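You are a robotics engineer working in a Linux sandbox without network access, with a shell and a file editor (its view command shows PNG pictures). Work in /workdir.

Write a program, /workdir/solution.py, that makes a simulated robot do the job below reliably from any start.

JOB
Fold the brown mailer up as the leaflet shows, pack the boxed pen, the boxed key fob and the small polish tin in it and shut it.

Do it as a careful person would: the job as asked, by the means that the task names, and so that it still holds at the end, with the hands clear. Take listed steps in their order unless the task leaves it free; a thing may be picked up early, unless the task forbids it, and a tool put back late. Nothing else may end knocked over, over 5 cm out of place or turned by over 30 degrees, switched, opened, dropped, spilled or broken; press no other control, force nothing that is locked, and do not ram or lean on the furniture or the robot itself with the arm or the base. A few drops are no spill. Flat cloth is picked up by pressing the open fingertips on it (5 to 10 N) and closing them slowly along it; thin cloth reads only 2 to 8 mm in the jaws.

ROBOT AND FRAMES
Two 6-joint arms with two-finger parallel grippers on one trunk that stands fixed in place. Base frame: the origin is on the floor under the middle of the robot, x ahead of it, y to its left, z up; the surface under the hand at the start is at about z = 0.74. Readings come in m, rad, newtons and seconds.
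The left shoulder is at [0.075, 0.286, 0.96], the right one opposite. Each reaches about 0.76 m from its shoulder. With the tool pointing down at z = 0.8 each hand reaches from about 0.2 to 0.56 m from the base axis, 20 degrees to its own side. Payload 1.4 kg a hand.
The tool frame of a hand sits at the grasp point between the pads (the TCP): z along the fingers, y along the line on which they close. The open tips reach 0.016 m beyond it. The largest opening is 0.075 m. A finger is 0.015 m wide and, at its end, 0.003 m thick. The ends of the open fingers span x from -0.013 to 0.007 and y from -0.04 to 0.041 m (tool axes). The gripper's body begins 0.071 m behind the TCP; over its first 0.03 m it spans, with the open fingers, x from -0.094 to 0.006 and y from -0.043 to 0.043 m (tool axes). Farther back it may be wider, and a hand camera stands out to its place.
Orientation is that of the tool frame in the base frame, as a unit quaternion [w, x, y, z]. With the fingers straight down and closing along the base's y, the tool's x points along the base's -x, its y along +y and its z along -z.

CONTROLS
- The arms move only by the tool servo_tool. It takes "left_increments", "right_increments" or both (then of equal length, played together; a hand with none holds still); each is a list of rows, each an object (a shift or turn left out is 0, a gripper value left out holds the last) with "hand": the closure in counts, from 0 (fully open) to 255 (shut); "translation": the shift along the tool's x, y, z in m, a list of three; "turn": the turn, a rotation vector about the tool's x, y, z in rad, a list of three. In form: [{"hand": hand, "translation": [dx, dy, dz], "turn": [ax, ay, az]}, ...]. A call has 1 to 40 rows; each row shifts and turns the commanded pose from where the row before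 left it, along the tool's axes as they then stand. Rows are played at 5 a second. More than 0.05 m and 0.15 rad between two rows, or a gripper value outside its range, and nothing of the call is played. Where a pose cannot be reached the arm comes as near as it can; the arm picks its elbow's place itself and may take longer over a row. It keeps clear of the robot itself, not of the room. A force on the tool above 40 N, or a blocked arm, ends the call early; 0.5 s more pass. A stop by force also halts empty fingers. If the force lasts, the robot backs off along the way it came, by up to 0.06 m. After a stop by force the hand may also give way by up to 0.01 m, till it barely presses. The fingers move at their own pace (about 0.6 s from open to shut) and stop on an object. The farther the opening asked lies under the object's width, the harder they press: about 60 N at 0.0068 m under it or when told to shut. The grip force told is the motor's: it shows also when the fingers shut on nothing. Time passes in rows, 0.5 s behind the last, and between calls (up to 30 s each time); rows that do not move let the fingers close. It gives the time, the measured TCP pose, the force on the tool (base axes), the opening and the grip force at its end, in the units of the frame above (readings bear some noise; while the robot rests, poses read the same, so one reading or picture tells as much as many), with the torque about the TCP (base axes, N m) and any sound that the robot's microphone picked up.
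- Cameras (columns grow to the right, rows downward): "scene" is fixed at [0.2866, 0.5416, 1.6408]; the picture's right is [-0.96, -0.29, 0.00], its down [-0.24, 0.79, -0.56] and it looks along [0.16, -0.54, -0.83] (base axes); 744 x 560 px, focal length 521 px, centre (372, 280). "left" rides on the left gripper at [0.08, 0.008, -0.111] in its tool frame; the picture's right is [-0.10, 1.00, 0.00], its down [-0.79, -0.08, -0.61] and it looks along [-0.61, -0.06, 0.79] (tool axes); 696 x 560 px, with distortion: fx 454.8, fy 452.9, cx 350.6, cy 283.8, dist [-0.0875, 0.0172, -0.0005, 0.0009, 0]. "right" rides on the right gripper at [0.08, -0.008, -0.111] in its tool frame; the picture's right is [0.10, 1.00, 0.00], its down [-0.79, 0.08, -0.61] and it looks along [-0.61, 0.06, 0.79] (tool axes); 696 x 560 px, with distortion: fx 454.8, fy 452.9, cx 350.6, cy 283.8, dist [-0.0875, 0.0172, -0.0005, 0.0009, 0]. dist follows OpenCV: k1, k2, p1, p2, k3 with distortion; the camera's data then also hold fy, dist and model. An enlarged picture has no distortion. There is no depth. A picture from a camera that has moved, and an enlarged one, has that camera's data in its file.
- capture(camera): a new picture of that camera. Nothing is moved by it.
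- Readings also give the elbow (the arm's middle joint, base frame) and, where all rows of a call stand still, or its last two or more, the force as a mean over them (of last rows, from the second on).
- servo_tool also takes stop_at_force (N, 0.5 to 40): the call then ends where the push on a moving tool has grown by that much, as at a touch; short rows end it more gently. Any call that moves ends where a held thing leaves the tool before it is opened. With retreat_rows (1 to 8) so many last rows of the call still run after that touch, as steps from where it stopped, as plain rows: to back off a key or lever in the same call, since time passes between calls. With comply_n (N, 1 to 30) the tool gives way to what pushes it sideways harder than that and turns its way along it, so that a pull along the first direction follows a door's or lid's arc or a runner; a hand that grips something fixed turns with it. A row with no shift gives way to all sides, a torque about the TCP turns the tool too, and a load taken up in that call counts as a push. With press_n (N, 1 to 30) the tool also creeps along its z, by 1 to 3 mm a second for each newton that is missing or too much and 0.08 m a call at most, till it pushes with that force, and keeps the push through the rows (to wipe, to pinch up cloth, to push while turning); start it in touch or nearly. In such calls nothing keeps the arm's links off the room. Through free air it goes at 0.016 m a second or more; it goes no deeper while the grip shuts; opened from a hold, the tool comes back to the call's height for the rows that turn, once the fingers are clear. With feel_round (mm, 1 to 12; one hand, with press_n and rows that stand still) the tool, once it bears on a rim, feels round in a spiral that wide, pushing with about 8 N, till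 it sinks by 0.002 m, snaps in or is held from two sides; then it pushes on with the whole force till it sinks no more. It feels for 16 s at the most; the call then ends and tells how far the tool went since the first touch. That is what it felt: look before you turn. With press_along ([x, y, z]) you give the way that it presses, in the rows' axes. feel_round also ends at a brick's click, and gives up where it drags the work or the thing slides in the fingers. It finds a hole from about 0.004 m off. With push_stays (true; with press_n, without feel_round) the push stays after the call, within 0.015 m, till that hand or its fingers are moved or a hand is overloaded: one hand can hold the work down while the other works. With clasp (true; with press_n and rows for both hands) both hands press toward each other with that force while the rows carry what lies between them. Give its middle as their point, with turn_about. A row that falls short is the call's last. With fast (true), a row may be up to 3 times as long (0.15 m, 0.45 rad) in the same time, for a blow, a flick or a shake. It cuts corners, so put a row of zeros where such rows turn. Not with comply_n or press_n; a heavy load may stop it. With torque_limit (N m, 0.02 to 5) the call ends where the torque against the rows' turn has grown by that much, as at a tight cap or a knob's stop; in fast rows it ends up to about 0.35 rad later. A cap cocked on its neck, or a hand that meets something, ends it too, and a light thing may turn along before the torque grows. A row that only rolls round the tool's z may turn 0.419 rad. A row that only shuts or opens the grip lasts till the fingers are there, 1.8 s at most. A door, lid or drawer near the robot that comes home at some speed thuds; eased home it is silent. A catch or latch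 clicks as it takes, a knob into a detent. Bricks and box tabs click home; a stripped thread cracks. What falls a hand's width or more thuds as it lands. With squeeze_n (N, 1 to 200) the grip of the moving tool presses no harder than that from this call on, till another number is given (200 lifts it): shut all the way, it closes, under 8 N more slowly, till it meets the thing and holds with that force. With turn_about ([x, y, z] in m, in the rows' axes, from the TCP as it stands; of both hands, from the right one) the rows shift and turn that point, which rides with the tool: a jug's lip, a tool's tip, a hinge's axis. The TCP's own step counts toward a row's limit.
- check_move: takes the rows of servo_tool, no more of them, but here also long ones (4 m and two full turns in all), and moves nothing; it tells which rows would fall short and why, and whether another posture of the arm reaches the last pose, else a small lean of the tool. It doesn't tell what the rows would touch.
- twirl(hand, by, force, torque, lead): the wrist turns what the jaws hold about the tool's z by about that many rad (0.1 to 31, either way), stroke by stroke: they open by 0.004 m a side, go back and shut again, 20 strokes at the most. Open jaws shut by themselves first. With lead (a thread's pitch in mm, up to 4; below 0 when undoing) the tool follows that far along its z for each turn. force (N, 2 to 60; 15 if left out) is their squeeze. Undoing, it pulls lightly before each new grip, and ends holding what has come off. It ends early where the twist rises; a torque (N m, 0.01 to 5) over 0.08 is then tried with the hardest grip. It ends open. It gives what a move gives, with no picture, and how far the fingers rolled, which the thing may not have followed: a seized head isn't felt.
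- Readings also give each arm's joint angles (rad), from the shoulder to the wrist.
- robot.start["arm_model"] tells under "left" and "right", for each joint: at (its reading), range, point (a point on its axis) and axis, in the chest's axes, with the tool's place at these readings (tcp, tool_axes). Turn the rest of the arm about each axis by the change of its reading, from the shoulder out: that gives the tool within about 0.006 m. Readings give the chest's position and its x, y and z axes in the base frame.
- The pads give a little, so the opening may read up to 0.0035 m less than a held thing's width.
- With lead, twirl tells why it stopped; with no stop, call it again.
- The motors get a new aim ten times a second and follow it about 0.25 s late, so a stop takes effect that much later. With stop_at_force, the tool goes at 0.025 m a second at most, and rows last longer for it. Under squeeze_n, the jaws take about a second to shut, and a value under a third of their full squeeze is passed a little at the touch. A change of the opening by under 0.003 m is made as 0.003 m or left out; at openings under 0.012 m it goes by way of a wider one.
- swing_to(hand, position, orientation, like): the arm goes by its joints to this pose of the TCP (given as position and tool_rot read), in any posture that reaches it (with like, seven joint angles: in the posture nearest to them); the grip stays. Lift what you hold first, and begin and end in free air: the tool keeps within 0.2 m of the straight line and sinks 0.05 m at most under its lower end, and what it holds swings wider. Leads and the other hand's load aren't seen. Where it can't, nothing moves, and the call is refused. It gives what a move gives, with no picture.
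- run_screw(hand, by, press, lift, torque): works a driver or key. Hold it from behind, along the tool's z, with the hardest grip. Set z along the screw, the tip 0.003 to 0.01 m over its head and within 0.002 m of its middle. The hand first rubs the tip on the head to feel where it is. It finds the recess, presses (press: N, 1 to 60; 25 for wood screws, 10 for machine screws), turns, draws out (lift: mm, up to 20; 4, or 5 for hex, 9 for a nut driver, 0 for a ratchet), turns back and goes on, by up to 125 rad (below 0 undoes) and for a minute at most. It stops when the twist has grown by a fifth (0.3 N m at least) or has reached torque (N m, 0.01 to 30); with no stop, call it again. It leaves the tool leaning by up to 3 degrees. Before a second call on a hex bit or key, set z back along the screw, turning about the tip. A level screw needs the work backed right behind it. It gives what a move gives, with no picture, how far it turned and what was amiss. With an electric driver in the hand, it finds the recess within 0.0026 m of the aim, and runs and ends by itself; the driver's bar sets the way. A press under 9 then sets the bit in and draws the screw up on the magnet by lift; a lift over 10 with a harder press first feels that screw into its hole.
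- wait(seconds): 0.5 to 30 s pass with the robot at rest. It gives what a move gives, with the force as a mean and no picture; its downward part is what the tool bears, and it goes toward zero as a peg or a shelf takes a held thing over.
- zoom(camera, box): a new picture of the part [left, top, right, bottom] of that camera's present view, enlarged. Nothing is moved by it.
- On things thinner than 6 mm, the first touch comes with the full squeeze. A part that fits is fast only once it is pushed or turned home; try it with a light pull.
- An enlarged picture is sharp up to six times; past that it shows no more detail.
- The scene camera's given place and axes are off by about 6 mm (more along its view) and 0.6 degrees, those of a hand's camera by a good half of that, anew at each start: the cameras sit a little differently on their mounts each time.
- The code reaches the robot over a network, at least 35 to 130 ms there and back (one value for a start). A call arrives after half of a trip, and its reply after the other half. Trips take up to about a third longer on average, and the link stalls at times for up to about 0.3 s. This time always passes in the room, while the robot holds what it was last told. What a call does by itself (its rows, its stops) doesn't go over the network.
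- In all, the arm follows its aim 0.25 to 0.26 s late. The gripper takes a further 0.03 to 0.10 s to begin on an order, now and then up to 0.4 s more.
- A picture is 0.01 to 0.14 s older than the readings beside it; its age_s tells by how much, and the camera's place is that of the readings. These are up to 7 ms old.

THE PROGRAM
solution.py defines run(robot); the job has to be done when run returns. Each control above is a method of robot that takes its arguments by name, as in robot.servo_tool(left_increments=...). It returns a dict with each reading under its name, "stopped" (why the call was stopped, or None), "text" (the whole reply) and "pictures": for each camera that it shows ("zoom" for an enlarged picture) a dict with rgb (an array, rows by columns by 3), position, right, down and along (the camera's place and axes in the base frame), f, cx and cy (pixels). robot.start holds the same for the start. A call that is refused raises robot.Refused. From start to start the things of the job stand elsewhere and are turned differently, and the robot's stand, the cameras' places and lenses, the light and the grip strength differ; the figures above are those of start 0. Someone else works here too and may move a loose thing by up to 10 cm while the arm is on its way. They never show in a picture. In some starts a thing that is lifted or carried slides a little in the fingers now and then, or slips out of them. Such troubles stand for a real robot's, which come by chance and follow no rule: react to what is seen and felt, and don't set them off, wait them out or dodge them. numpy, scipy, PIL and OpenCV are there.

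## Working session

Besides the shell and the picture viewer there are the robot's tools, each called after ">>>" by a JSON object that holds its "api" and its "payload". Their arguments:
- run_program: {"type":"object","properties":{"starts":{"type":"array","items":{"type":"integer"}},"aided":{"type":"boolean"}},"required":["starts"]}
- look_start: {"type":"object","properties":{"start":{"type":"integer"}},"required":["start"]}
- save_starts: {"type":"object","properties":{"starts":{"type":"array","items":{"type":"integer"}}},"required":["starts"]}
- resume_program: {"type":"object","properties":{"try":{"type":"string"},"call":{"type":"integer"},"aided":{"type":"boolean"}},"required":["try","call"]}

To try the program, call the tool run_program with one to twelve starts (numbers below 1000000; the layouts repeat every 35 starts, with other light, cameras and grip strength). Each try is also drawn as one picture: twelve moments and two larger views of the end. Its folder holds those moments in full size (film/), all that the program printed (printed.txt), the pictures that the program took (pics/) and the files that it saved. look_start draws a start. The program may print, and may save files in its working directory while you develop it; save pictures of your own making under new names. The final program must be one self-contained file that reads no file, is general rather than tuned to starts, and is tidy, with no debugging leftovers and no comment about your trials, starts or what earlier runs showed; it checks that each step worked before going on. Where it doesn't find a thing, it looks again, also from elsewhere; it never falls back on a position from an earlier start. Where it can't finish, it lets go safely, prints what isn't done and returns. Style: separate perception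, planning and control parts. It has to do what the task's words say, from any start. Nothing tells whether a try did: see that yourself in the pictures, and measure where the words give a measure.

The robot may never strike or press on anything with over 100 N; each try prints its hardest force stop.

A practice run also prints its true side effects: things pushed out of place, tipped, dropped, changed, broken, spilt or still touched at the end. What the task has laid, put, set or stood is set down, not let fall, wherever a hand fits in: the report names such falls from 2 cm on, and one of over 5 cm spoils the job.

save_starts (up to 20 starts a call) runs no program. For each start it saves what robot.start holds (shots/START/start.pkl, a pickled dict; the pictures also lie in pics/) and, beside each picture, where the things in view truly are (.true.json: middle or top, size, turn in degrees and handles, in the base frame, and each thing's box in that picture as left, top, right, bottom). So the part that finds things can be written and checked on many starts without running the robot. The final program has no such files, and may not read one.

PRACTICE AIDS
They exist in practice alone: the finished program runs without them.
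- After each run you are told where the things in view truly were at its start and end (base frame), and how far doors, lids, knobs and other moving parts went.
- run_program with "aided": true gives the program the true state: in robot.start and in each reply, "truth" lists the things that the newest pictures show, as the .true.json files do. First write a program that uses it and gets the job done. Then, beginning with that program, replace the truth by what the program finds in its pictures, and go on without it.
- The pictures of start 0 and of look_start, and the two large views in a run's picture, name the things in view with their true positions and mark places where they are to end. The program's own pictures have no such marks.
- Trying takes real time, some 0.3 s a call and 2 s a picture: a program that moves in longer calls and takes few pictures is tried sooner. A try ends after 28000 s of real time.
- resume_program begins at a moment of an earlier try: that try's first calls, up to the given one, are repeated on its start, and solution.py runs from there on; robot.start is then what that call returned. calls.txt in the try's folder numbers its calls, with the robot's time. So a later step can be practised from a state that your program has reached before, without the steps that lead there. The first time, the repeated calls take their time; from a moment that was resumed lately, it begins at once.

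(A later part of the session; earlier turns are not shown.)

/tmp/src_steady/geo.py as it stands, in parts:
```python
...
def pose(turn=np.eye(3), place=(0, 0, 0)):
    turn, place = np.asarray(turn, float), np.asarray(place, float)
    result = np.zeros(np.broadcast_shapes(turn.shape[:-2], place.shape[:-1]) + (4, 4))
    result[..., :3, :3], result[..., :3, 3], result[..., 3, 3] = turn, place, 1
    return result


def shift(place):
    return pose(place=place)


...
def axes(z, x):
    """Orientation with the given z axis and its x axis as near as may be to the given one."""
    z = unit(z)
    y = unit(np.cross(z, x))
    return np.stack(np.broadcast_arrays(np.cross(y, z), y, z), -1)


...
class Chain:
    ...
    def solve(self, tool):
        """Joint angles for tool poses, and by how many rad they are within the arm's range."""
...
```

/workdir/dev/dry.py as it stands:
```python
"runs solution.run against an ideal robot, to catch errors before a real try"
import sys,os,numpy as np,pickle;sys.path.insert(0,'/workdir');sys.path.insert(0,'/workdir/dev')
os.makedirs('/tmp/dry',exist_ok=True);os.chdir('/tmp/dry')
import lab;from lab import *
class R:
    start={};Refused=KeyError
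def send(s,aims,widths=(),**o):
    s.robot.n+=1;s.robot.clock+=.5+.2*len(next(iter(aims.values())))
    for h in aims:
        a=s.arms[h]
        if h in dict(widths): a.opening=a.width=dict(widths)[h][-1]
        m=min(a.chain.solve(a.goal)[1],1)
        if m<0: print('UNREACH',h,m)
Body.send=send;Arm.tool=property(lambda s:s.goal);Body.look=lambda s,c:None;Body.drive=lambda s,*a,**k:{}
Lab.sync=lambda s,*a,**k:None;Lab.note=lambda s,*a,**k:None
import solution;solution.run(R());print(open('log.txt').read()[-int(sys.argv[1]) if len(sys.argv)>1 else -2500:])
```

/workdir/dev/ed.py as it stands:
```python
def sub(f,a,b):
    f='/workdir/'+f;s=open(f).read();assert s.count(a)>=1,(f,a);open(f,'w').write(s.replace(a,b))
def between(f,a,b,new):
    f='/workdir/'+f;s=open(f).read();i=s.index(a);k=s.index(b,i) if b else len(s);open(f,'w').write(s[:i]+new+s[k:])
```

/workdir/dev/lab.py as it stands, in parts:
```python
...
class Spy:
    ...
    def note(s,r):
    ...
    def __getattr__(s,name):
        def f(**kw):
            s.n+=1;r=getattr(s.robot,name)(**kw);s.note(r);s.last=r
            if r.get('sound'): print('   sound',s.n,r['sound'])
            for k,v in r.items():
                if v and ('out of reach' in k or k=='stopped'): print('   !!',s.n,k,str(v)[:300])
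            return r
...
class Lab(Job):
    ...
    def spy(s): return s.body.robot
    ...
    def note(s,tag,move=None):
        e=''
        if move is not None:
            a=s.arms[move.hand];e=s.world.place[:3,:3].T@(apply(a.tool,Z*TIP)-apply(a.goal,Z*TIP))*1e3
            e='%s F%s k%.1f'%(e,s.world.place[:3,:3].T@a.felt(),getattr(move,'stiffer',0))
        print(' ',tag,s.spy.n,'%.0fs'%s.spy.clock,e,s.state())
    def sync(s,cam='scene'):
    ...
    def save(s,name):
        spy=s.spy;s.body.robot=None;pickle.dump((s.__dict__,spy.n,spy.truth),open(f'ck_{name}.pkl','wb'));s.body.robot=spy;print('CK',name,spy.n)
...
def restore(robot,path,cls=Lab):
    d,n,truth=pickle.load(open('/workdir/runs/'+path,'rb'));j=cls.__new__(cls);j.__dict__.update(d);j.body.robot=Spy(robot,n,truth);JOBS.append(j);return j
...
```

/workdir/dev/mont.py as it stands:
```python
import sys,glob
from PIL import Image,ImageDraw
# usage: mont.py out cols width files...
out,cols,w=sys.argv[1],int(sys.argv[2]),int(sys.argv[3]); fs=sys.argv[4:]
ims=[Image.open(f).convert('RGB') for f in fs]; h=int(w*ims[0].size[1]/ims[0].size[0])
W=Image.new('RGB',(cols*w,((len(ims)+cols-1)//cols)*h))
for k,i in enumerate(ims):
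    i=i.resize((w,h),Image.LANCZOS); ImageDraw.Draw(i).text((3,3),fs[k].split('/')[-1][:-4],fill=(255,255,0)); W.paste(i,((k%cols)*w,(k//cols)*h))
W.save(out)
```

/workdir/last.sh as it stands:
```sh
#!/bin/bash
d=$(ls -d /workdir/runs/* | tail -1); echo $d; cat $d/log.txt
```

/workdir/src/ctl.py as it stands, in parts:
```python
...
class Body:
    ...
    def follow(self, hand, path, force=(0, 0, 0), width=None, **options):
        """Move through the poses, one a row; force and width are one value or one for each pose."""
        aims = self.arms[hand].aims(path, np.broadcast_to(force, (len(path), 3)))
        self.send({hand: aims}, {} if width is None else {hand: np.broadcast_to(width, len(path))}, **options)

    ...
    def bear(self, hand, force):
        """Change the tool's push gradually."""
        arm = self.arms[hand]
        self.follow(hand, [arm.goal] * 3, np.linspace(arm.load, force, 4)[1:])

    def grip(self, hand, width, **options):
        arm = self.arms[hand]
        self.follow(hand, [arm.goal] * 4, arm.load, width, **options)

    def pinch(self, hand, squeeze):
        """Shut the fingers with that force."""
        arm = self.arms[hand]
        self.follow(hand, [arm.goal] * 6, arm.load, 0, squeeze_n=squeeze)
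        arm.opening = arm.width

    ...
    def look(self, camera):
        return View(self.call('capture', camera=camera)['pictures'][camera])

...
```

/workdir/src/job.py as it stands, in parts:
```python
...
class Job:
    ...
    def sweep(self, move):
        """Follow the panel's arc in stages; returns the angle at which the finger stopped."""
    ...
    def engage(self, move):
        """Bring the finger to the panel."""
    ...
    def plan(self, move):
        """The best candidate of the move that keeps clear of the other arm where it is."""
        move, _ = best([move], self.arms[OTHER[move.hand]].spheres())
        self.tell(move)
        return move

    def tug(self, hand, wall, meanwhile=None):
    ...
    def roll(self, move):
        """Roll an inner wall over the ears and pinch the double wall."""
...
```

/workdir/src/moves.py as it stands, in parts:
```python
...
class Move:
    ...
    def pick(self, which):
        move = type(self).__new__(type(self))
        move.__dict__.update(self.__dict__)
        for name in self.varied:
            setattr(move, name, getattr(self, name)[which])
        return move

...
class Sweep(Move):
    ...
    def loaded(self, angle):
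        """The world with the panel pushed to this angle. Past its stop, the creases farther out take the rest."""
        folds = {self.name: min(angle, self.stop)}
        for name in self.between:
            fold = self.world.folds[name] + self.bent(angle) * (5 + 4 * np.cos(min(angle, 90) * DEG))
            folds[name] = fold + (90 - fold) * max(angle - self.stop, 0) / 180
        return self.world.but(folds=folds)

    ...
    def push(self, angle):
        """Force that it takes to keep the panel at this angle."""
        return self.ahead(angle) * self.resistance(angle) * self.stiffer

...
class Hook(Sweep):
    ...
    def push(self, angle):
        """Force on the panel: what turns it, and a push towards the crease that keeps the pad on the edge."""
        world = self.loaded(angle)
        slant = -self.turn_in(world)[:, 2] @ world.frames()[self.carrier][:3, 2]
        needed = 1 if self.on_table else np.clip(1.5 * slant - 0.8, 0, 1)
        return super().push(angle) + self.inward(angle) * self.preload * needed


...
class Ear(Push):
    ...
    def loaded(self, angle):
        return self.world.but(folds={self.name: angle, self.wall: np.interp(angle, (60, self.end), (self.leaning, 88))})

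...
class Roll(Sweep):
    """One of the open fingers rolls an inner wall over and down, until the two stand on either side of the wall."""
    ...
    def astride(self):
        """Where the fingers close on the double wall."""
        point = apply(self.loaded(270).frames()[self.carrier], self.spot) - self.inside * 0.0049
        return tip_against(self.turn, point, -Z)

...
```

```bash
cd /workdir; cat > solution.py <<'E'
import sys; sys.path.insert(0,'/workdir/dev')
from lab import *
@quiet
def run(robot):
    j=restore(robot,'067_start17/ck_both.pkl');w=j.world;b=j.body;m=j.m2;a=j.arms['left'];P=w.place
    b.bear('right',0*Z);b.grip('right',.03,squeeze_n=200)
    b.grip('left',.016);j.note('loose',m)
    def T(pitch,u,z): return P@pose(rot(Y,-pitch*DEG)@axes(-Z,-X),[u,.1,z])@shift(-Z*TIP)
    for p,z in ((50,.04),(50,.01),(45,.01),(55,.02)): print(p,z,a.chain.solve(T(p,.025,z))[1])
    b.go('left',T(20,.0,.035),T(50,.025,.035));j.note('pitched',m)
    b.look('left')
    for z in (.027,.022,.017,.012):
        b.go('left',T(50,.025,z),step=.003);j.note('z %.3f'%z,m)
    j.save('low')
    for f in (8,16,24):
        b.bear('left',-f*Z);j.note('f %d'%f,m)
    b.look('left')
    for s in (8,15,25):
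        b.pinch('left',s);j.note('pinch %.4f'%a.width,m)
    print(j.spy.last['text'][:300]) if hasattr(j.spy,'last') else 0
    b.look('left')
    b.grip('left',.05,squeeze_n=200);j.note('open',m)
    b.bear('left',0*Z);b.go('left',T(50,.025,.03));j.note('up',m)
E
python3 dev/dry.py 600
```

```text
EXC TypeError("'function' object is not subscriptable")
50 0.04 0.40805663959261107
50 0.01 0.40167246472671936
45 0.01 0.4726375623744401
55 0.02 0.3379154960734807
CK low 530
CK fail 536
Traceback (most recent call last):
  File "/workdir/dev/lab.py", line 76, in g
    try: f(robot)
         ~^^^^^^^
  File "/workdir/solution.py", line 20, in run
    print(j.spy.last['text'][:300]) if hasattr(j.spy,'last') else 0
          ~~~~~~~~~~^^^^^^^^
TypeError: 'function' object is not subscriptable

real 0
```

```bash
cd /workdir; sed -i "/spy.last/d" solution.py; python3 - <<'E'
import sys;sys.path.insert(0,'dev')
from ed import *
sub('dev/lab.py',"            if r.get('sound'): print('   sound',s.n,r['sound'])\n","            for ln in str(r.get('text','')).split('\\n'):\n                if any(k in ln.lower() for k in ('sound','click','heard','microphone','thud')): print('   SOUND',s.n,ln[:200])\n")
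E
python3 dev/dry.py 200
```

```text
50 0.04 0.40805663959261107
50 0.01 0.40167246472671936
45 0.01 0.4726375623744401
55 0.02 0.3379154960734807
CK low 530
real 0
```

>>> {"api": "resume_program", "payload": {"try": "runs/067_start17", "call": 522, "aided": true}}

```text
start 17: the program ran to its end; ended at 902 s after 13 calls; force stops 0; side effects: mb box right inner is still touched; mb box left inner is still touched; mb box left side is still touched; picture: runs/068_start17/film.png
truly, at the start (base frame, m): brown mailer middle [0.341, 0.09, 0.741], turned -69.0 degrees; boxed pen middle [0.413, -0.265, 0.766], turned -139.0 degrees; brown mailer inside top [0.345, 0.092, 0.743], turned -69.0 degrees; boxed key fob middle [0.37, -0.329, 0.766], turned -139.0 degrees; small polish tin middle [0.29, -0.226, 0.766], turned -139.0 degrees; brown mailer front wall middle [0.251, 0.055, 0.741], turned to 0.0 degrees (shut 90.0, open 0.0); order board middle [0.365, -0.267, 0.749], turned -139.0 degrees; brown mailer right front ear middle [0.299, -0.064, 0.741], turned to -0.0 degrees (shut 90.0, open 0.0); brown mailer right outer wall middle [0.392, -0.039, 0.741], turned to 0.0 degrees (shut 90.0, open 0.0); brown mailer left front ear middle [0.206, 0.174, 0.741], turned to -0.0 degrees (shut 90.0, open 0.0); brown mailer right inner wall middle [0.42, -0.111, 0.741], turned to 0.0 degrees (shut 90.0, open 0.0); brown mailer right wall top middle [0.406, -0.076, 0.741], turned to 0.0 degrees (shut 90.0, open 0.0); brown mailer back wall middle [0.432, 0.125, 0.741], turned to -0.0 degrees (shut 90.0, open 0.0); brown mailer left outer wall middle [0.291, 0.219, 0.741], turned to 0.0 degrees (shut 90.0, open 0.0); brown mailer right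 back ear middle [0.477, 0.006, 0.741], turned to 0.0 degrees (shut 90.0, open 0.0); brown mailer left wall top middle [0.276, 0.256, 0.741], turned to 0.0 degrees (shut 90.0, open 0.0)
truly, at the end (base frame, m): brown mailer middle [0.445, 0.161, 0.741], turned -88.0 degrees; boxed pen middle [0.413, -0.265, 0.766], turned -139.0 degrees; brown mailer inside top [0.449, 0.161, 0.743], turned -88.0 degrees; boxed key fob middle [0.37, -0.329, 0.766], turned -139.0 degrees; brown mailer left outer wall middle [0.441, 0.264, 0.777], turned to 89.9 degrees (shut 90.0, open 0.0); brown mailer left inner wall middle [0.441, 0.255, 0.781], turned to 112.5 degrees (shut 90.0, open 0.0); brown mailer right inner wall middle [0.448, 0.074, 0.784], turned to 109.2 degrees (shut 90.0, open 0.0); brown mailer right outer wall middle [0.449, 0.057, 0.777], turned to 89.2 degrees (shut 90.0, open 0.0); brown mailer right wall top middle [0.449, 0.059, 0.815], turned to 50.5 degrees (shut 90.0, open 0.0); brown mailer left front ear middle [0.404, 0.259, 0.778], turned to 89.6 degrees (shut 90.0, open 0.0); brown mailer right back ear middle [0.487, 0.062, 0.779], turned to 89.4 degrees (shut 90.0, open 0.0); brown mailer left wall top middle [0.441, 0.261, 0.814], turned to 63.7 degrees (shut 90.0, open 0.0); brown mailer right front ear middle [0.412, 0.059, 0.778], turned to 89.4 degrees (shut 90.0, open 0.0); brown mailer left back ear middle [0.479, 0.262, 0.779], turned to 89.6 degrees (shut 90.0, open 0.0); brown mailer back wall middle [0.511, 0.163, 0.777], turned to 82.9 degrees (shut 90.0, open 0.0); brown mailer right lid wing middle [0.529, 0.045, 0.872], turned to -0.1 degrees (shut 90.0, open 0.0)
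truly, parts that move: brown mailer front wall turns from 90 (shut) to 0 (open) degrees: 0 at the start, 0 to 91.3 on the way, 84.9 at the end; brown mailer right front ear turns from 90 (shut) to 0 (open) degrees: -0 at the start, -0 to 91.7 on the way, 89.4 at the end; brown mailer right outer wall turns from 90 (shut) to 0 (open) degrees: 0 at the start, 0 to 90.5 on the way, 89.2 at the end; brown mailer left front ear turns from 90 (shut) to 0 (open) degrees: -0 at the start, -0 to 90 on the way, 89.6 at the end; brown mailer right inner wall turns from 90 (shut) to 0 (open) degrees: 0 at the start, 0 to 121.3 on the way, 109.2 at the end; brown mailer right wall top turns from 90 (shut) to 0 (open) degrees: 0 at the start, 0 to 60.7 on the way, 50.5 at the end; brown mailer back wall turns from 90 (shut) to 0 (open) degrees: -0 at the start, -0 to 92.2 on the way, 82.9 at the end; brown mailer left outer wall turns from 90 (shut) to 0 (open) degrees: 0 at the start, 0 to 90.3 on the way, 89.9 at the end
EXC Trouble('stopped in row 3 (left hand): the arm was blocked (hand on something outside); the commanded pose is now the measured one')
```

```bash
cd /workdir; ./last.sh | cut -c1-200; ls $(ls -d runs/* | tail -1)/pics
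```

```text
/workdir/runs/068_start17
  loose 525 891s [ 1.1 -1.5  2.3] F[-0.6 -0.3 -1.2] k1.3 (0.431 0.159 0.741 y10 t0) FW=86 BW=83 L~-2 LFE=90 LBE=90 LOW=90 LWT=67 LIW=109 RFE=90 RBE=90 ROW=90 RWT=53 RIW=112
50 0.04 0.40805663959261107
50 0.01 0.40167246472671936
45 0.01 0.4726375623744401
55 0.02 0.3379154960734807
  pitched 526 893s [-9.6 -0.6 -7.2] F[ 8.   0.  -7.6] k1.3 (0.439 0.162 0.742 y4 t0) FW=86 BW=83 L~-2 LFE=90 LBE=90 LOW=90 LWT=65 LIW=109 RFE=90 RBE=90 ROW=90 RWT=52 RIW=112
  z 0.027 528 894s [-3.2 -1.   0.3] F[ 1.8  0.4 -1.8] k1.3 (0.442 0.162 0.741 y3 t0) FW=86 BW=83 LFE=90 LBE=90 LOW=90 LWT=65 LIW=111 RFE=90 RBE=90 ROW=89 RWT=52 RIW=111
  z 0.022 529 895s [-1.3 -1.2  3.9] F[ 3.8  0.1 -4.8] k1.3 (0.442 0.162 0.741 y3 t0) FW=86 BW=83 LFE=90 LBE=90 LOW=90 LWT=65 LIW=111 RFE=90 RBE=89 ROW=89 RWT=52 RIW=111
  z 0.017 530 896s [ 3.8 -1.6 10.4] F[ 5.8 -0.4 -7.9] k1.3 (0.443 0.161 0.741 y3 t0) FW=89 BW=83 LFE=90 LBE=90 LOW=90 LWT=64 LIW=112 RFE=90 RBE=89 ROW=89 RWT=52 RIW=111
  z 0.012 531 897s [ 7.7 -2.  16.4] F[  8.7  -0.9 -11.3] k1.3 (0.444 0.161 0.741 y2 t0) FW=89 BW=83 L~-2 LFE=90 LBE=90 LOW=90 LWT=64 LIW=113 RFE=90 RBE=89 ROW=89 RWT=51 RIW=110
CK low 531
  f 8 532 898s [10.1 -3.3 18. ] F[  7.8  -0.8 -18.7] k1.3 (0.445 0.161 0.742 y2 t0) FW=89 BW=83 LFE=90 LBE=90 LOW=90 LWT=64 LIW=113 RFE=90 RBE=89 ROW=89 RWT=51 RIW=110
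  f 16 533 900s [ 8.2 -3.6 14. ] F[  6.1   0.4 -23. ] k1.3 (0.445 0.161 0.742 y2 t0) FW=89 BW=83 LFE=90 LBE=90 LOW=90 LWT=64 LIW=113 RFE=90 RBE=89 ROW=89 RWT=51 RIW=110
   !! 534 stopped stopped in row 3 (left hand): the arm was blocked (hand on something outside); the commanded pose is now the measured one
   !! 534 left hand out of reach, approached as far as the arm can row 3 (row 3: the arm would meet the robot's body; short by 0.006 m and 0.017 rad)
CK fail 535
  File "/workdir/src/ctl.py", line 166, in bear
    self.follow(hand, [arm.goal] * 3, np.linspace(arm.load, force, 4)[1:])
    ~~~~~~~~~~~^^^^^^^^^^^^^^^^^^^^^^^^^^^^^^^^^^^^^^^^^^^^^^^^^^^^^^^^^^^
  File "/workdir/src/ctl.py", line 158, in follow
    self.send({hand: aims}, {} if width is None else {hand: np.broadcast_to(width, len(path))}, **options)
    ~~~~~~~~~^^^^^^^^^^^^^^^^^^^^^^^^^^^^^^^^^^^^^^^^^^^^^^^^^^^^^^^^^^^^^^^^^^^^^^^^^^^^^^^^^^^^^^^^^^^^^
  File "/workdir/src/ctl.py", line 135, in send
    raise Trouble(reply['stopped'] or short[0])
geo.Trouble: stopped in row 3 (left hand): the arm was blocked (hand on something outside); the commanded pose is now the measured one

real 28
585_left.json
585_left.png
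```

```bash
cd /workdir; ls runs/068_start17/film; python3 dev/mont.py /tmp/m.png 2 800 runs/068_start17/pics/585_left.png $(ls runs/068_start17/film/* | tail -1) $(ls runs/068_start17/film/* | tail -2 | head -1) $(ls runs/068_start17/film/* | tail -3 | head -1)
```

```text
00_622s.png
01_655s.png
02_655s.png
03_690s.png
04_728s.png
05_766s.png
06_766s.png
07_807s.png
08_850s.png
09_895s.png
10_895s.png
11_902s.png
```

View /tmp/m.png

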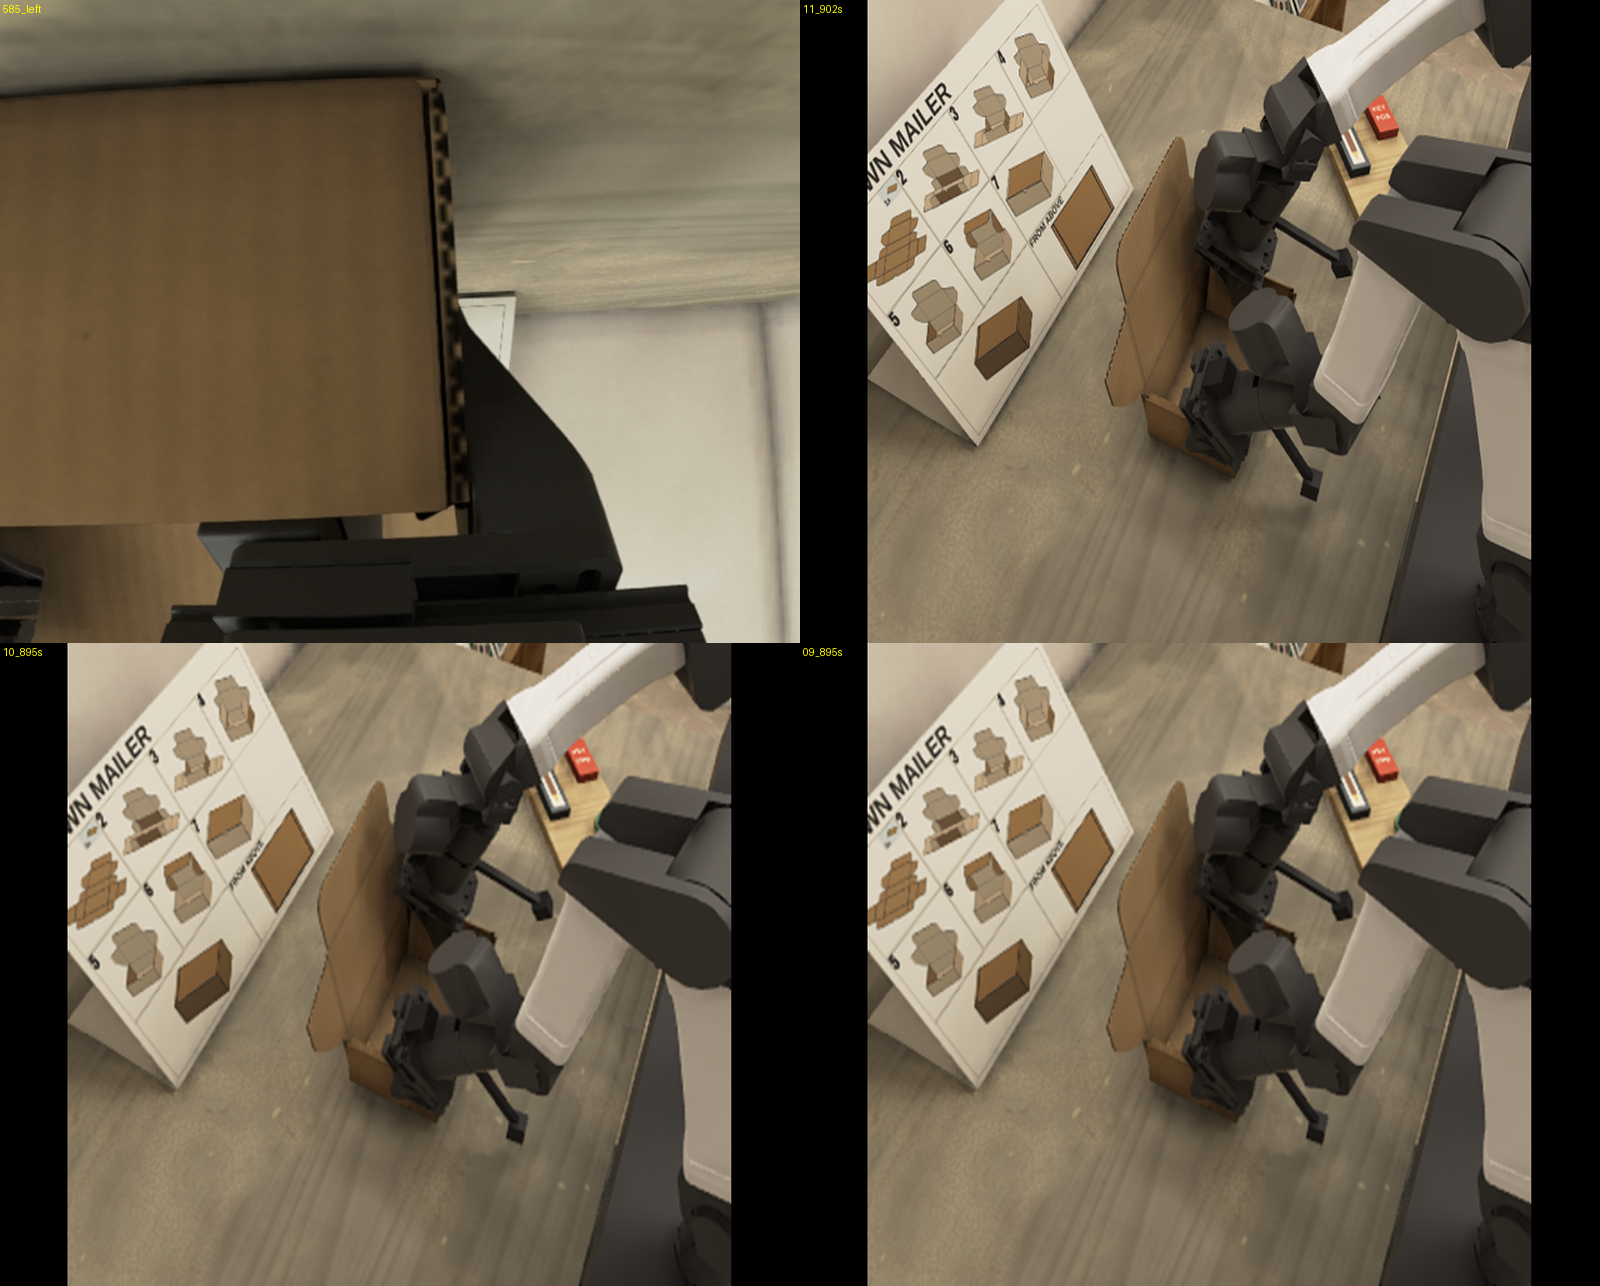

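```bash
cd /workdir; cat > solution.py <<'E'
import sys; sys.path.insert(0,'/workdir/dev')
from lab import *
@quiet
def run(robot):
    j=restore(robot,'067_start17/ck_pinched.pkl');w=j.world;b=j.body;m=j.m;a=j.arms['right']
    b.bear('right',0*Z);b.grip('right',OPEN,squeeze_n=200);m.stiffer=1
    back=np.linspace(228,150,10)
    b.follow('right',[m.at(m.loaded(x)) for x in back],[m.push(x)*.4 for x in back]);j.note('back',m)
    w.folds=m.loaded(150).folds;j.sync()
    def finish():
        j.save('held')
        for part in (back[::-1][:5],back[::-1][5:]):
            b.follow('right',[m.at(m.loaded(x)) for x in part],[m.push(x) for x in part]);j.note('on',m)
        b.go('right',m.astride(),step=.005);j.note('astride',m)
        b.pinch('right',30);j.note('pinch %.4f'%a.width,m)
        b.pinch('right',30);j.note('pinch %.4f'%a.width,m)
    j.tug('left','back wall',finish)
    j.tug('left','front wall');j.save('upright')
    m2=j.plan(Roll('left',w.but(),'left'));j.roll(m2);j.m2=m2;j.save('both')
    b.look('left')
    for h in HANDS: b.grip(h,.06,squeeze_n=200);j.note('open',m)
    j.save('open')
E
python3 dev/dry.py 600
```

```text
Tug left back wall 92 z [ 7.7  0.  -6.4] x [-6.4  0.  -7.7] spot [107.  134.    1.5] f0.00 
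CK held 495
Tug left front wall 92 z [ 3.4 -0.  -9.4] x [-9.4 -0.  -3.4] spot [-107.   134.     1.5] f0.00 
CK upright 511
Roll left left outer wall 228 z [ 5.  -0.  -8.7] x [-8.7 -0.  -5. ] spot [  0. 231.   0.] f0.00 
CK both 524
CK open 526
real 1
```

>>> {"api": "resume_program", "payload": {"try": "runs/067_start17", "call": 487, "aided": true}}

```text
start 17: the program ran to its end; ended at 908 s after 51 calls; force stops 0; side effects: mb box left inner is still touched; mb box right inner is still touched; picture: runs/069_start17/film.png
truly, at the start (base frame, m): brown mailer middle [0.341, 0.09, 0.741], turned -69.0 degrees; boxed pen middle [0.413, -0.265, 0.766], turned -139.0 degrees; brown mailer inside top [0.345, 0.092, 0.743], turned -69.0 degrees; boxed key fob middle [0.37, -0.329, 0.766], turned -139.0 degrees; small polish tin middle [0.29, -0.226, 0.766], turned -139.0 degrees; brown mailer front wall middle [0.251, 0.055, 0.741], turned to 0.0 degrees (shut 90.0, open 0.0); order board middle [0.365, -0.267, 0.749], turned -139.0 degrees; brown mailer right front ear middle [0.299, -0.064, 0.741], turned to -0.0 degrees (shut 90.0, open 0.0); brown mailer right outer wall middle [0.392, -0.039, 0.741], turned to 0.0 degrees (shut 90.0, open 0.0); brown mailer left front ear middle [0.206, 0.174, 0.741], turned to -0.0 degrees (shut 90.0, open 0.0); brown mailer right inner wall middle [0.42, -0.111, 0.741], turned to 0.0 degrees (shut 90.0, open 0.0); brown mailer right wall top middle [0.406, -0.076, 0.741], turned to 0.0 degrees (shut 90.0, open 0.0); brown mailer back wall middle [0.432, 0.125, 0.741], turned to -0.0 degrees (shut 90.0, open 0.0); brown mailer left outer wall middle [0.291, 0.219, 0.741], turned to 0.0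 degrees (shut 90.0, open 0.0); brown mailer right back ear middle [0.477, 0.006, 0.741], turned to 0.0 degrees (shut 90.0, open 0.0); brown mailer left wall top middle [0.276, 0.256, 0.741], turned to 0.0 degrees (shut 90.0, open 0.0)
truly, at the end (base frame, m): brown mailer middle [0.434, 0.173, 0.741], turned -79.0 degrees; boxed pen middle [0.413, -0.265, 0.766], turned -139.0 degrees; boxed key fob middle [0.37, -0.329, 0.766], turned -139.0 degrees; brown mailer left outer wall middle [0.414, 0.275, 0.777], turned to 88.7 degrees (shut 90.0, open 0.0); brown mailer left inner wall middle [0.418, 0.254, 0.787], turned to 111.1 degrees (shut 90.0, open 0.0); brown mailer left front ear middle [0.378, 0.264, 0.779], turned to 89.3 degrees (shut 90.0, open 0.0); brown mailer right front ear middle [0.417, 0.066, 0.779], turned to 86.8 degrees (shut 90.0, open 0.0); brown mailer left wall top middle [0.414, 0.273, 0.815], turned to 40.6 degrees (shut 90.0, open 0.0); brown mailer right outer wall middle [0.461, 0.038, 0.753], turned to 19.1 degrees (shut 90.0, open 0.0); brown mailer left back ear middle [0.452, 0.278, 0.779], turned to 89.3 degrees (shut 90.0, open 0.0); brown mailer right back ear middle [0.492, 0.077, 0.779], turned to 79.7 degrees (shut 90.0, open 0.0); brown mailer right inner wall middle [0.467, 0.008, 0.804], turned to 58.8 degrees (shut 90.0, open 0.0); brown mailer right wall top middle [0.468, 0.003, 0.767], turned to 23.9 degrees (shut 90.0, open 0.0); brown mailer front wall middle [0.37, 0.16, 0.777], turned to 83.7 degrees (shut 90.0, open 0.0); brown mailer back wall middle [0.498, 0.185, 0.777], turned to 83.5 degrees (shut 90.0, open 0.0); brown mailer right lid wing middle [0.534, 0.071, 0.872], turned to -0.1 degrees (shut 90.0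, open 0.0)
truly, parts that move: brown mailer front wall turns from 90 (shut) to 0 (open) degrees: 0 at the start, 0 to 88.9 on the way, 83.7 at the end; brown mailer right front ear turns from 90 (shut) to 0 (open) degrees: -0 at the start, -0 to 91.7 on the way, 86.8 at the end; brown mailer right outer wall turns from 90 (shut) to 0 (open) degrees: 0 at the start, 0 to 90.5 on the way, 19.1 at the end; brown mailer left front ear turns from 90 (shut) to 0 (open) degrees: -0 at the start, -0 to 90.5 on the way, 89.3 at the end; brown mailer right inner wall turns from 90 (shut) to 0 (open) degrees: 0 at the start, 0 to 111.1 on the way, 58.8 at the end; brown mailer right wall top turns from 90 (shut) to 0 (open) degrees: 0 at the start, 0 to 55.4 on the way, 23.9 at the end; brown mailer back wall turns from 90 (shut) to 0 (open) degrees: -0 at the start, -0 to 92.2 on the way, 83.5 at the end; brown mailer left outer wall turns from 90 (shut) to 0 (open) degrees: 0 at the start, 0 to 90.4 on the way, 88.7 at the end
```

```bash
cd /workdir; ./last.sh | cut -c1-200; ls $(ls -d runs/* | tail -1)/pics
```

```text
/workdir/runs/069_start17
  back 490 828s [ 0.9 -4.8 -5.3] F[-0.9 -0.2  4.3] k1.0 (0.424 0.166 0.741 y9 t0) FW=84 BW=74 LFE=89 LBE=81 LOW=43 LWT~12 RFE=87 RBE=80 ROW=51 RWT=28 RIW=65
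Tug left back wall 92 z [ 8.2  0.  -5.7] x [-5.7 -0.  -8.2] spot [107.  134.    1.5] f0.00 
  grasp 0.0023 495 838s [-4.5  3.3  0.9] F[ 5.3 -0.6 -5.7] k1.0 (0.426 0.171 0.742 y10 t0) FW~84 BW~75 LFE=88 LBE=89 LOW=43 LWT=11 RFE=87 RBE=80 ROW=50 RWT=28 RIW=65
  drawn 497 842s [-7.   2.  -4.6] F[ -0.4   0.1 -13.1] k1.0 (0.428 0.170 0.742 y12 t0) FW~84 BW~92 L~-7 LFE=88 LBE=88 LOW=43 LWT=11 RFE=87 RBE=88 ROW=48 RWT=28 RIW=65
CK held 497
  on 498 844s [ -5.4 -11.7  -3.1] F[ 0.7  0.8 -3.2] k1.0 (0.428 0.170 0.741 y12 t0) FW~83 BW~92 L~-4 LFE=88 LBE=88 LOW=43 LWT=11 RFE=87 RBE=88 ROW=40 RWT=37 RIW=79
  on 499 845s [ -6.9 -18.8  -7.9] F[-0.8  1.2 -0.9] k1.0 (0.428 0.170 0.741 y12 t0) FW~83 BW=92 L~-6 LFE=88 LBE=88 LOW=43 LWT=11 RFE=87 RBE=88 ROW=10 RWT=34 RIW=77
  astride 500 846s [ -3.8 -19.5   1.9] F[ 0.5  3.3 -2.2] k1.0 (0.429 0.171 0.741 y13 t0) FW~83 BW=92 L~-7 LFE=88 LBE=88 LOW=43 LWT=11 RFE=87 RBE=88 ROW=9 RWT=39 RIW=83
  pinch 0.0025 501 851s [-0.2  7.2  2.9] F[ 0.4 -1.3 -0.1] k1.0 (0.429 0.169 0.741 y13 t0) FW=84 BW~91 L~-4 LFE=88 LBE=88 LOW=42 LWT=11 RFE=88 RBE=88 ROW=14 RWT=40 RIW=102
  pinch 0.0025 502 853s [0.2 7.4 3. ] F[ 1.5 -0.6 -0.9] k1.0 (0.429 0.169 0.741 y13 t0) FW=84 BW~91 L~-4 LFE=88 LBE=88 LOW=42 LWT=11 RFE=88 RBE=88 ROW=14 RWT=40 RIW=102
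  off 507 857s [ 1.2 -0.9  2.5] F[-1.  -0.3 -0.4] k1.0 (0.430 0.169 0.743 y12 t1) FW~84 BW~92 L~-4 LFE=88 LBE=88 LOW=42 LWT=11 RFE=89 RBE=88 ROW=14 RWT=40 RIW=102
Tug left front wall 92 z [ 3.4  0.  -9.4] x [-9.4 -0.  -3.4] spot [-107.   134.     1.5] f0.00 
  grasp 0.0025 511 867s [-2.4 -0.2  0.9] F[ 0.1  0.4 -2.9] k1.0 (0.431 0.171 0.743 y12 t1) FW=84 BW~92 L~-4 LFE=89 LBE=88 LOW=42 LWT=11 RFE=88 RBE=88 ROW=14 RWT=40 RIW=102
  drawn 513 870s [-6.5 -0.4  2.4] F[  4.9  -0.4 -18. ] k1.0 (0.432 0.170 0.741 y11 t0) FW=84 BW~92 L~-4 LFE=89 LBE=88 LOW=42 LWT=11 RFE=89 RBE=88 ROW=14 RWT=40 RIW=102
  off 518 875s [-0.3 -0.3  1.4] F[ 0.3  0.3 -1.7] k1.0 (0.433 0.170 0.742 y11 t1) FW~84 BW~92 L~-3 LFE=89 LBE=88 LOW=42 LWT=11 RFE=89 RBE=89 ROW=14 RWT=40 RIW=102
CK upright 518
Roll left left outer wall 228 z [ 4.2 -0.  -9.1] x [-9.1  0.  -4.2] spot [  0. 231.   0.] f0.00 
  in 524 884s [-0.7  5.6  0.6] F[ 0.3 -0.9 -0.9] k1.0 (0.434 0.168 0.742 y11 t0) FW=84 BW=92 L~-3 LFE~89 LBE~88 LOW=45 LWT=11 RFE=90 RBE=90 ROW=15 RWT=40 RIW=102
  stage 525 886s [-1.7  1.2  1.4] F[ 0.6 -0.7 -2.3] k1.0 (0.434 0.168 0.742 y11 t0) FW=84 BW=92 L~-4 LFE~89 LBE~88 LOW~67 LWT=13 LIW=2 RFE=90 RBE=90 ROW=15 RWT=40 RIW=102
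  stage 526 888s [-2.1  0.7  2.9] F[ 1.1 -1.2 -4. ] k1.2 (0.434 0.168 0.743 y11 t1) FW=84 BW~93 L~-5 LFE=89 LBE~88 LLWg=-2 LOW=83 LWT=17 LIW=4 RFE=90 RBE=90 ROW=16 RWT=40 RIW=102
  stage 527 889s [-2.3  0.6  2.4] F[ 1.5 -2.4 -6.4] k1.3 (0.435 0.168 0.743 y10 t1) FW~84 BW~92 L~-3 LFE=89 LBE=89 LLWg=-3 LOW=86 LWT=29 LIW=13 RFE=91 RBE=91 ROW=16 RWT=40 RIW=101
  stage 528 891s [-1.4 -0.   2.5] F[ 0.8 -1.5 -5.6] k1.5 (0.436 0.167 0.741 y10 t0) FW~83 BW~91 L~-2 LFE=89 LBE=90 LLWg=-4 LOW=89 LWT=34 LIW=28 RFE=91 RBE=91 ROW=15 RWT=40 RIW=101
  stage 529 893s [-1.4  0.4  1.7] F[ 0.3 -0.1 -6. ] k1.7 (0.436 0.167 0.741 y10 t0) FW~83 BW~91 L~-3 LFE=89 LBE=90 LLWg=-3 LOW=89 LWT=34 LIW=59 RFE=91 RBE=90 ROW=15 RWT=40 RIW=101
  stage 530 894s [-0.8  3.   1.6] F[ 0.1 -0.1 -6. ] k1.9 (0.436 0.167 0.741 y10 t0) FW~83 BW~91 L~-2 LFE=90 LBE=90 LLWg=-2 LOW=90 LWT=33 LIW=90 RFE=91 RBE=90 ROW=15 RWT=40 RIW=101
  stage 531 896s [-1.2  7.4  1.3] F[ 0.1  0.7 -5.4] k1.9 (0.436 0.167 0.741 y10 t0) FW~83 BW~91 L~-2 LFE=90 LBE=90 LLWg=-2 LOW=90 LWT=36 LIW=119 RFE=90 RBE=90 ROW=15 RWT=40 RIW=101
  settled 533 898s [-2.9  7.1 -3.1] F[-0.4 -0.1 -0.4] k1.7 (0.436 0.167 0.741 y10 t0) FW=84 BW~91 L~-2 LFE=90 LBE=90 LLWg~-2 LOW=90 LWT=36 LIW=122 RFE=90 RBE=90 ROW=15 RWT=40 RIW=101
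  astride 534 899s [-0.2  2.   4.2] F[ 1.5  0.8 -4.2] k1.7 (0.436 0.167 0.741 y10 t0) FW=84 BW~91 L~-2 LFE=89 LBE=90 LLWg~-2 LOW=89 LWT=31 LIW=119 RFE=90 RBE=90 ROW=15 RWT=40 RIW=101
  pinch 0.0085 535 904s [-2.4  0.6  0.5] F[-0.1 -0.2 -1.9] k1.7 (0.434 0.171 0.742 y11 t0) FW=84 BW~92 L~-2 LFE=90 LBE=90 LLWg~-2 LOW=90 LWT=57 LIW=122 RFE=90 RBE=89 ROW=14 RWT=40 RIW=100
CK both 535
  open 537 906s [3.1 8.9 2.9] F[ 0.2 -1.3 -0.6] k1.0 (0.434 0.171 0.742 y11 t0) FW=84 BW~92 L~-2 LFE=89 LBE=90 LLWg~-2 LOW=89 LWT=41 LIW=112 RFE=90 RBE=89 ROW=21 RWT=28 RIW=66
  open 538 908s [3.1 9.  2.7] F[ 0.1 -1.3 -0.5] k1.0 (0.434 0.173 0.741 y11 t0) FW=84 BW~83 L~-2 LFE=89 LBE=89 LLWg~-2 LOW=89 LWT=41 LIW=111 RFE=87 RBE=80 ROW=19 RWT=24 RIW=59
CK open 538
real 145
544_scene.json
544_scene.png
548_scene.json
548_scene.png
563_left.json
563_left.png
564_scene.json
564_scene.png
574_left.json
574_left.png
575_scene.json
575_scene.png
593_left.json
593_left.png
```

```bash
cd /workdir; cat > solution.py <<'E'
import sys; sys.path.insert(0,'/workdir/dev')
from lab import *
@quiet
def run(robot):
    j=restore(robot,'067_start17/ck_upright.pkl');w=j.world;b=j.body;a=j.arms['left'];P=w.place
    m=Roll('left',w.but(),'left').pick(0)
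    m.turn=P[:3,:3]@rot(Y,-45*DEG)@axes(-Z,-X);m.side=np.sign(m.turn[:,1]@m.inside);m.spot=np.array([.033,.231,0])
    j.engage(m);j.sweep(m)
    b.go('left',m.astride(),step=.005);j.note('astride',m)
    b.bear('right',0*Z);b.grip('right',.035,squeeze_n=200)
    b.grip('left',.03);j.note('closer',m);j.save('astride')
    for z in (.004,.008):
        b.go('left',shift(-Z*z)@m.astride(),step=.003);j.note('z %.3f'%z,m)
    for f in (8,16,24):
        b.bear('left',-f*Z);j.note('f %d'%f,m)
    j.save('pressed');b.look('left')
    for s in (8,15,25):
        b.pinch('left',s);j.note('pinch %.4f'%a.width,m)
    b.look('left')
    b.grip('left',.05,squeeze_n=200);j.note('open',m)
    b.bear('left',0*Z);b.go('left',m.astride());j.note('up',m)
E
python3 dev/dry.py 600
```

```text
CK astride 523
CK pressed 528
real 1
```

>>> {"api": "resume_program", "payload": {"try": "runs/067_start17", "call": 508, "aided": true}}

```text
start 17: the program ran to its end; ended at 894 s after 25 calls; force stops 0; side effects: mb box right inner is still touched; mb box left inner is still touched; mb box left roll is still touched; picture: runs/070_start17/film.png
truly, at the start (base frame, m): brown mailer middle [0.341, 0.09, 0.741], turned -69.0 degrees; boxed pen middle [0.413, -0.265, 0.766], turned -139.0 degrees; brown mailer inside top [0.345, 0.092, 0.743], turned -69.0 degrees; boxed key fob middle [0.37, -0.329, 0.766], turned -139.0 degrees; small polish tin middle [0.29, -0.226, 0.766], turned -139.0 degrees; brown mailer front wall middle [0.251, 0.055, 0.741], turned to 0.0 degrees (shut 90.0, open 0.0); order board middle [0.365, -0.267, 0.749], turned -139.0 degrees; brown mailer right front ear middle [0.299, -0.064, 0.741], turned to -0.0 degrees (shut 90.0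, open 0.0); brown mailer right outer wall middle [0.392, -0.039, 0.741], turned to 0.0 degrees (shut 90.0, open 0.0); brown mailer left front ear middle [0.206, 0.174, 0.741], turned to -0.0 degrees (shut 90.0, open 0.0); brown mailer right inner wall middle [0.42, -0.111, 0.741], turned to 0.0 degrees (shut 90.0, open 0.0); brown mailer right wall top middle [0.406, -0.076, 0.741], turned to 0.0 degrees (shut 90.0, open 0.0); brown mailer back wall middle [0.432, 0.125, 0.741], turned to -0.0 degrees (shut 90.0, open 0.0); brown mailer left outer wall middle [0.291, 0.219, 0.741], turned to 0.0 degrees (shut 90.0, open 0.0); brown mailer right back ear middle [0.477, 0.006, 0.741], turned to 0.0 degrees (shut 90.0, open 0.0); brown mailer left wall top middle [0.276, 0.256, 0.741], turned to 0.0 degrees (shut 90.0, open 0.0)
truly, at the end (base frame, m): brown mailer middle [0.431, 0.159, 0.741], turned -79.0 degrees; boxed pen middle [0.413, -0.265, 0.766], turned -139.0 degrees; brown mailer inside top [0.435, 0.16, 0.743], turned -79.0 degrees; boxed key fob middle [0.37, -0.329, 0.766], turned -139.0 degrees; brown mailer right inner wall middle [0.447, 0.074, 0.784], turned to 109.8 degrees (shut 90.0, open 0.0); brown mailer right outer wall middle [0.45, 0.057, 0.777], turned to 89.1 degrees (shut 90.0, open 0.0); brown mailer left back ear middle [0.449, 0.265, 0.779], turned to 89.4 degrees (shut 90.0, open 0.0); brown mailer left inner wall middle [0.414, 0.244, 0.78], turned to 79.7 degrees (shut 90.0, open 0.0); brown mailer right wall top middle [0.45, 0.06, 0.815], turned to 50.0 degrees (shut 90.0, open 0.0); brown mailer left outer wall middle [0.411, 0.262, 0.777], turned to 89.0 degrees (shut 90.0, open 0.0); brown mailer right back ear middle [0.487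, 0.068, 0.779], turned to 89.4 degrees (shut 90.0, open 0.0); brown mailer right front ear middle [0.413, 0.054, 0.778], turned to 89.4 degrees (shut 90.0, open 0.0); brown mailer left wall top middle [0.412, 0.259, 0.813], turned to 82.5 degrees (shut 90.0, open 0.0); brown mailer left front ear middle [0.376, 0.251, 0.778], turned to 89.4 degrees (shut 90.0, open 0.0); brown mailer back wall middle [0.495, 0.172, 0.777], turned to 83.4 degrees (shut 90.0, open 0.0); brown mailer left lid wing middle [0.485, 0.291, 0.872], turned to 1.3 degrees (shut 90.0, open 0.0)
truly, parts that move: brown mailer front wall turns from 90 (shut) to 0 (open) degrees: 0 at the start, 0 to 91.3 on the way, 85.7 at the end; brown mailer right front ear turns from 90 (shut) to 0 (open) degrees: -0 at the start, -0 to 90 on the way, 89.4 at the end; brown mailer right outer wall turns from 90 (shut) to 0 (open) degrees: 0 at the start, 0 to 90.4 on the way, 89.1 at the end; brown mailer left front ear turns from 90 (shut) to 0 (open) degrees: -0 at the start, -0 to 90 on the way, 89.4 at the end; brown mailer right inner wall turns from 90 (shut) to 0 (open) degrees: 0 at the start, 0 to 121.3 on the way, 109.8 at the end; brown mailer right wall top turns from 90 (shut) to 0 (open) degrees: 0 at the start, 0 to 60.6 on the way, 50 at the end; brown mailer back wall turns from 90 (shut) to 0 (open) degrees: -0 at the start, -0 to 83.4 on the way, 83.4 at the end; brown mailer left outer wall turns from 90 (shut) to 0 (open) degrees: 0 at the start, 0 to 90.3 on the way, 89 at the end
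EXC Trouble("left hand out of reach, approached as far as the arm can: row 3 (row 3: the arm would meet the robot's body; short by 0.016 m and 0.052 rad)")
```

```bash
cd /workdir; ./last.sh | cut -c1-200; ls $(ls -d runs/* | tail -1)/pics
```

```text
/workdir/runs/070_start17
  in 514 868s [1.  4.9 1. ] F[ 0.1 -0.7 -0.3] k1.0 (0.431 0.159 0.741 y10 t0) FW=86 BW=82 L~-2 LFE~89 LBE~81 LOW~49 LWT=14 LIW=2 RFE=90 RBE=90 ROW=90 RWT=60 RIW=119
  stage 515 870s [0.7 1.5 1.5] F[ 0.3 -0.6 -0.9] k1.0 (0.431 0.159 0.741 y10 t0) FW=86 BW=82 L~-2 LFE~89 LBE~81 LOW~71 LWT=14 LIW=2 RFE=90 RBE=90 ROW=90 RWT=60 RIW=119
  stage 516 871s [ 0.6 -0.9  3.3] F[ 1.5 -1.  -2.5] k1.2 (0.431 0.159 0.741 y10 t0) FW~85 BW~82 L~-2 LFE~89 LBE=89 LOW=86 LWT=15 LIW=3 RFE=90 RBE=90 ROW=90 RWT=60 RIW=119
  stage 517 873s [-0.8 -1.9  2.9] F[ 2.1 -1.7 -4.2] k1.2 (0.431 0.159 0.741 y10 t0) FW~85 BW~82 L~-3 LFE=90 LBE=90 LOW=90 LWT=27 LIW=10 RFE=90 RBE=90 ROW=90 RWT=60 RIW=119
  stage 518 875s [-1.4 -1.2  1.2] F[ 0.9 -0.8 -3.3] k1.2 (0.431 0.159 0.741 y10 t0) FW~85 BW~82 L~-3 LFE=90 LBE=90 LOW=90 LWT=50 LIW=13 RFE=90 RBE=90 ROW=90 RWT=60 RIW=119
  stage 519 876s [-4.1  3.  -0.4] F[ 1.6 -0.4 -4.3] k1.2 (0.431 0.159 0.741 y10 t0) FW~85 BW~82 L~-3 LFE=90 LBE=90 LOW=90 LWT=68 LIW=23 RFE=90 RBE=90 ROW=90 RWT=60 RIW=119
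  stage 520 878s [-4.2  2.4 -1.6] F[ 0.8  0.9 -3.1] k1.2 (0.431 0.159 0.741 y10 t0) FW~85 BW~83 L~-2 LFE=90 LBE=90 LOW=90 LWT=69 LIW=53 RFE=90 RBE=90 ROW=90 RWT=61 RIW=119
  stage 521 879s [-4.2  5.4 -0. ] F[ 2.4  1.  -4.9] k1.1 (0.431 0.159 0.741 y10 t0) FW~85 BW~83 L~-2 LFE=90 LBE=90 LOW=90 LWT=70 LIW=80 RFE=90 RBE=90 ROW=90 RWT=61 RIW=119
  settled 523 881s [-3.9  3.4 -3.8] F[-0.7  0.4  1.1] k0.9 (0.431 0.159 0.741 y10 t0) FW~86 BW~83 L~-2 LFE=90 LBE=90 LOW=90 LWT=68 LIW=83 RFE=90 RBE=90 ROW=90 RWT=61 RIW=119
  astride 524 882s [ 2.3 -2.3  5.3] F[ 1.6  1.6 -2. ] k0.9 (0.431 0.159 0.741 y10 t0) FW~86 BW~83 L~-2 LFE=89 LBE=89 LOW=88 LWT=66 LIW=78 RFE=90 RBE=90 ROW=90 RWT=61 RIW=119
  closer 527 887s [ 2.5 -3.2  5.6] F[ 2.9  0.1 -4.6] k0.9 (0.431 0.159 0.741 y11 t0) FW~85 BW=83 L~-2 LFE=89 LBE=89 LOW=89 LWT=68 LIW=93 RFE=90 RBE=89 ROW=89 RWT=50 RIW=111
CK astride 527
  z 0.004 528 888s [ 2.9 -4.   6.8] F[ 2.8  0.3 -5.4] k0.9 (0.431 0.159 0.741 y11 t0) FW~85 BW=83 L~-2 LFE=89 LBE=89 LOW=89 LWT=68 LIW=94 RFE=90 RBE=89 ROW=89 RWT=50 RIW=111
  z 0.008 529 889s [ 3.3 -4.2  7.9] F[ 2.2  0.1 -4.9] k0.9 (0.431 0.159 0.741 y11 t0) FW~85 BW=83 L~-2 LFE=89 LBE=89 LOW=89 LWT=68 LIW=94 RFE=90 RBE=89 ROW=89 RWT=50 RIW=110
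  f 8 530 891s [ 5.6 -5.   8.4] F[ 0.1  1.4 -9.6] k0.9 (0.431 0.159 0.742 y11 t0) FW~86 BW=83 L~-2 LFE=89 LBE=89 LOW=89 LWT=76 LIW=87 RFE=90 RBE=89 ROW=89 RWT=50 RIW=110
  f 16 531 892s [ 4.2 -5.   6.5] F[  1.1   1.2 -17. ] k0.9 (0.431 0.159 0.741 y11 t0) FW~85 BW=83 L~-2 LFE=89 LBE=89 LOW=89 LWT=79 LIW=83 RFE=90 RBE=89 ROW=89 RWT=50 RIW=110
   !! 532 left hand out of reach, approached as far as the arm can row 3 (row 3: the arm would meet the robot's body; short by 0.016 m and 0.052 rad)
CK fail 533
  File "/workdir/src/ctl.py", line 166, in bear
    self.follow(hand, [arm.goal] * 3, np.linspace(arm.load, force, 4)[1:])
    ~~~~~~~~~~~^^^^^^^^^^^^^^^^^^^^^^^^^^^^^^^^^^^^^^^^^^^^^^^^^^^^^^^^^^^
  File "/workdir/src/ctl.py", line 158, in follow
    self.send({hand: aims}, {} if width is None else {hand: np.broadcast_to(width, len(path))}, **options)
    ~~~~~~~~~^^^^^^^^^^^^^^^^^^^^^^^^^^^^^^^^^^^^^^^^^^^^^^^^^^^^^^^^^^^^^^^^^^^^^^^^^^^^^^^^^^^^^^^^^^^^^
  File "/workdir/src/ctl.py", line 135, in send
    raise Trouble(reply['stopped'] or short[0])
geo.Trouble: left hand out of reach, approached as far as the arm can: row 3 (row 3: the arm would meet the robot's body; short by 0.016 m and 0.052 rad)

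real 75
567_scene.json
567_scene.png
```

```bash
cd /workdir; cat > solution.py <<'E'
import sys; sys.path.insert(0,'/workdir/dev')
from lab import *
@quiet
def run(robot):
    j=restore(robot,'070_start17/ck_astride.pkl');w=j.world;b=j.body;a=j.arms['left'];P=w.place
    m=Roll('left',w.but(),'left').pick(0)
    m.turn=P[:3,:3]@rot(Y,-45*DEG)@axes(-Z,-X);m.side=np.sign(m.turn[:,1]@m.inside);m.spot=np.array([.033,.231,0])
    b.go('left',shift(-Z*.004)@m.astride(),step=.003)
    b.bear('left',-18*Z);j.note('f',m)
    j.save('pressed')
    for s in (6,12,20,30,45):
        b.pinch('left',s);j.note('pinch %d %.4f'%(s,a.width),m)
    b.look('left');j.save('pinched')
    b.grip('left',.05,squeeze_n=200);j.note('open',m)
    b.bear('left',0*Z);b.go('left',shift(Z*.01)@m.astride());j.note('up',m)
E
python3 dev/dry.py 600
```

```text
CK pressed 529
CK pinched 534
real 0
```

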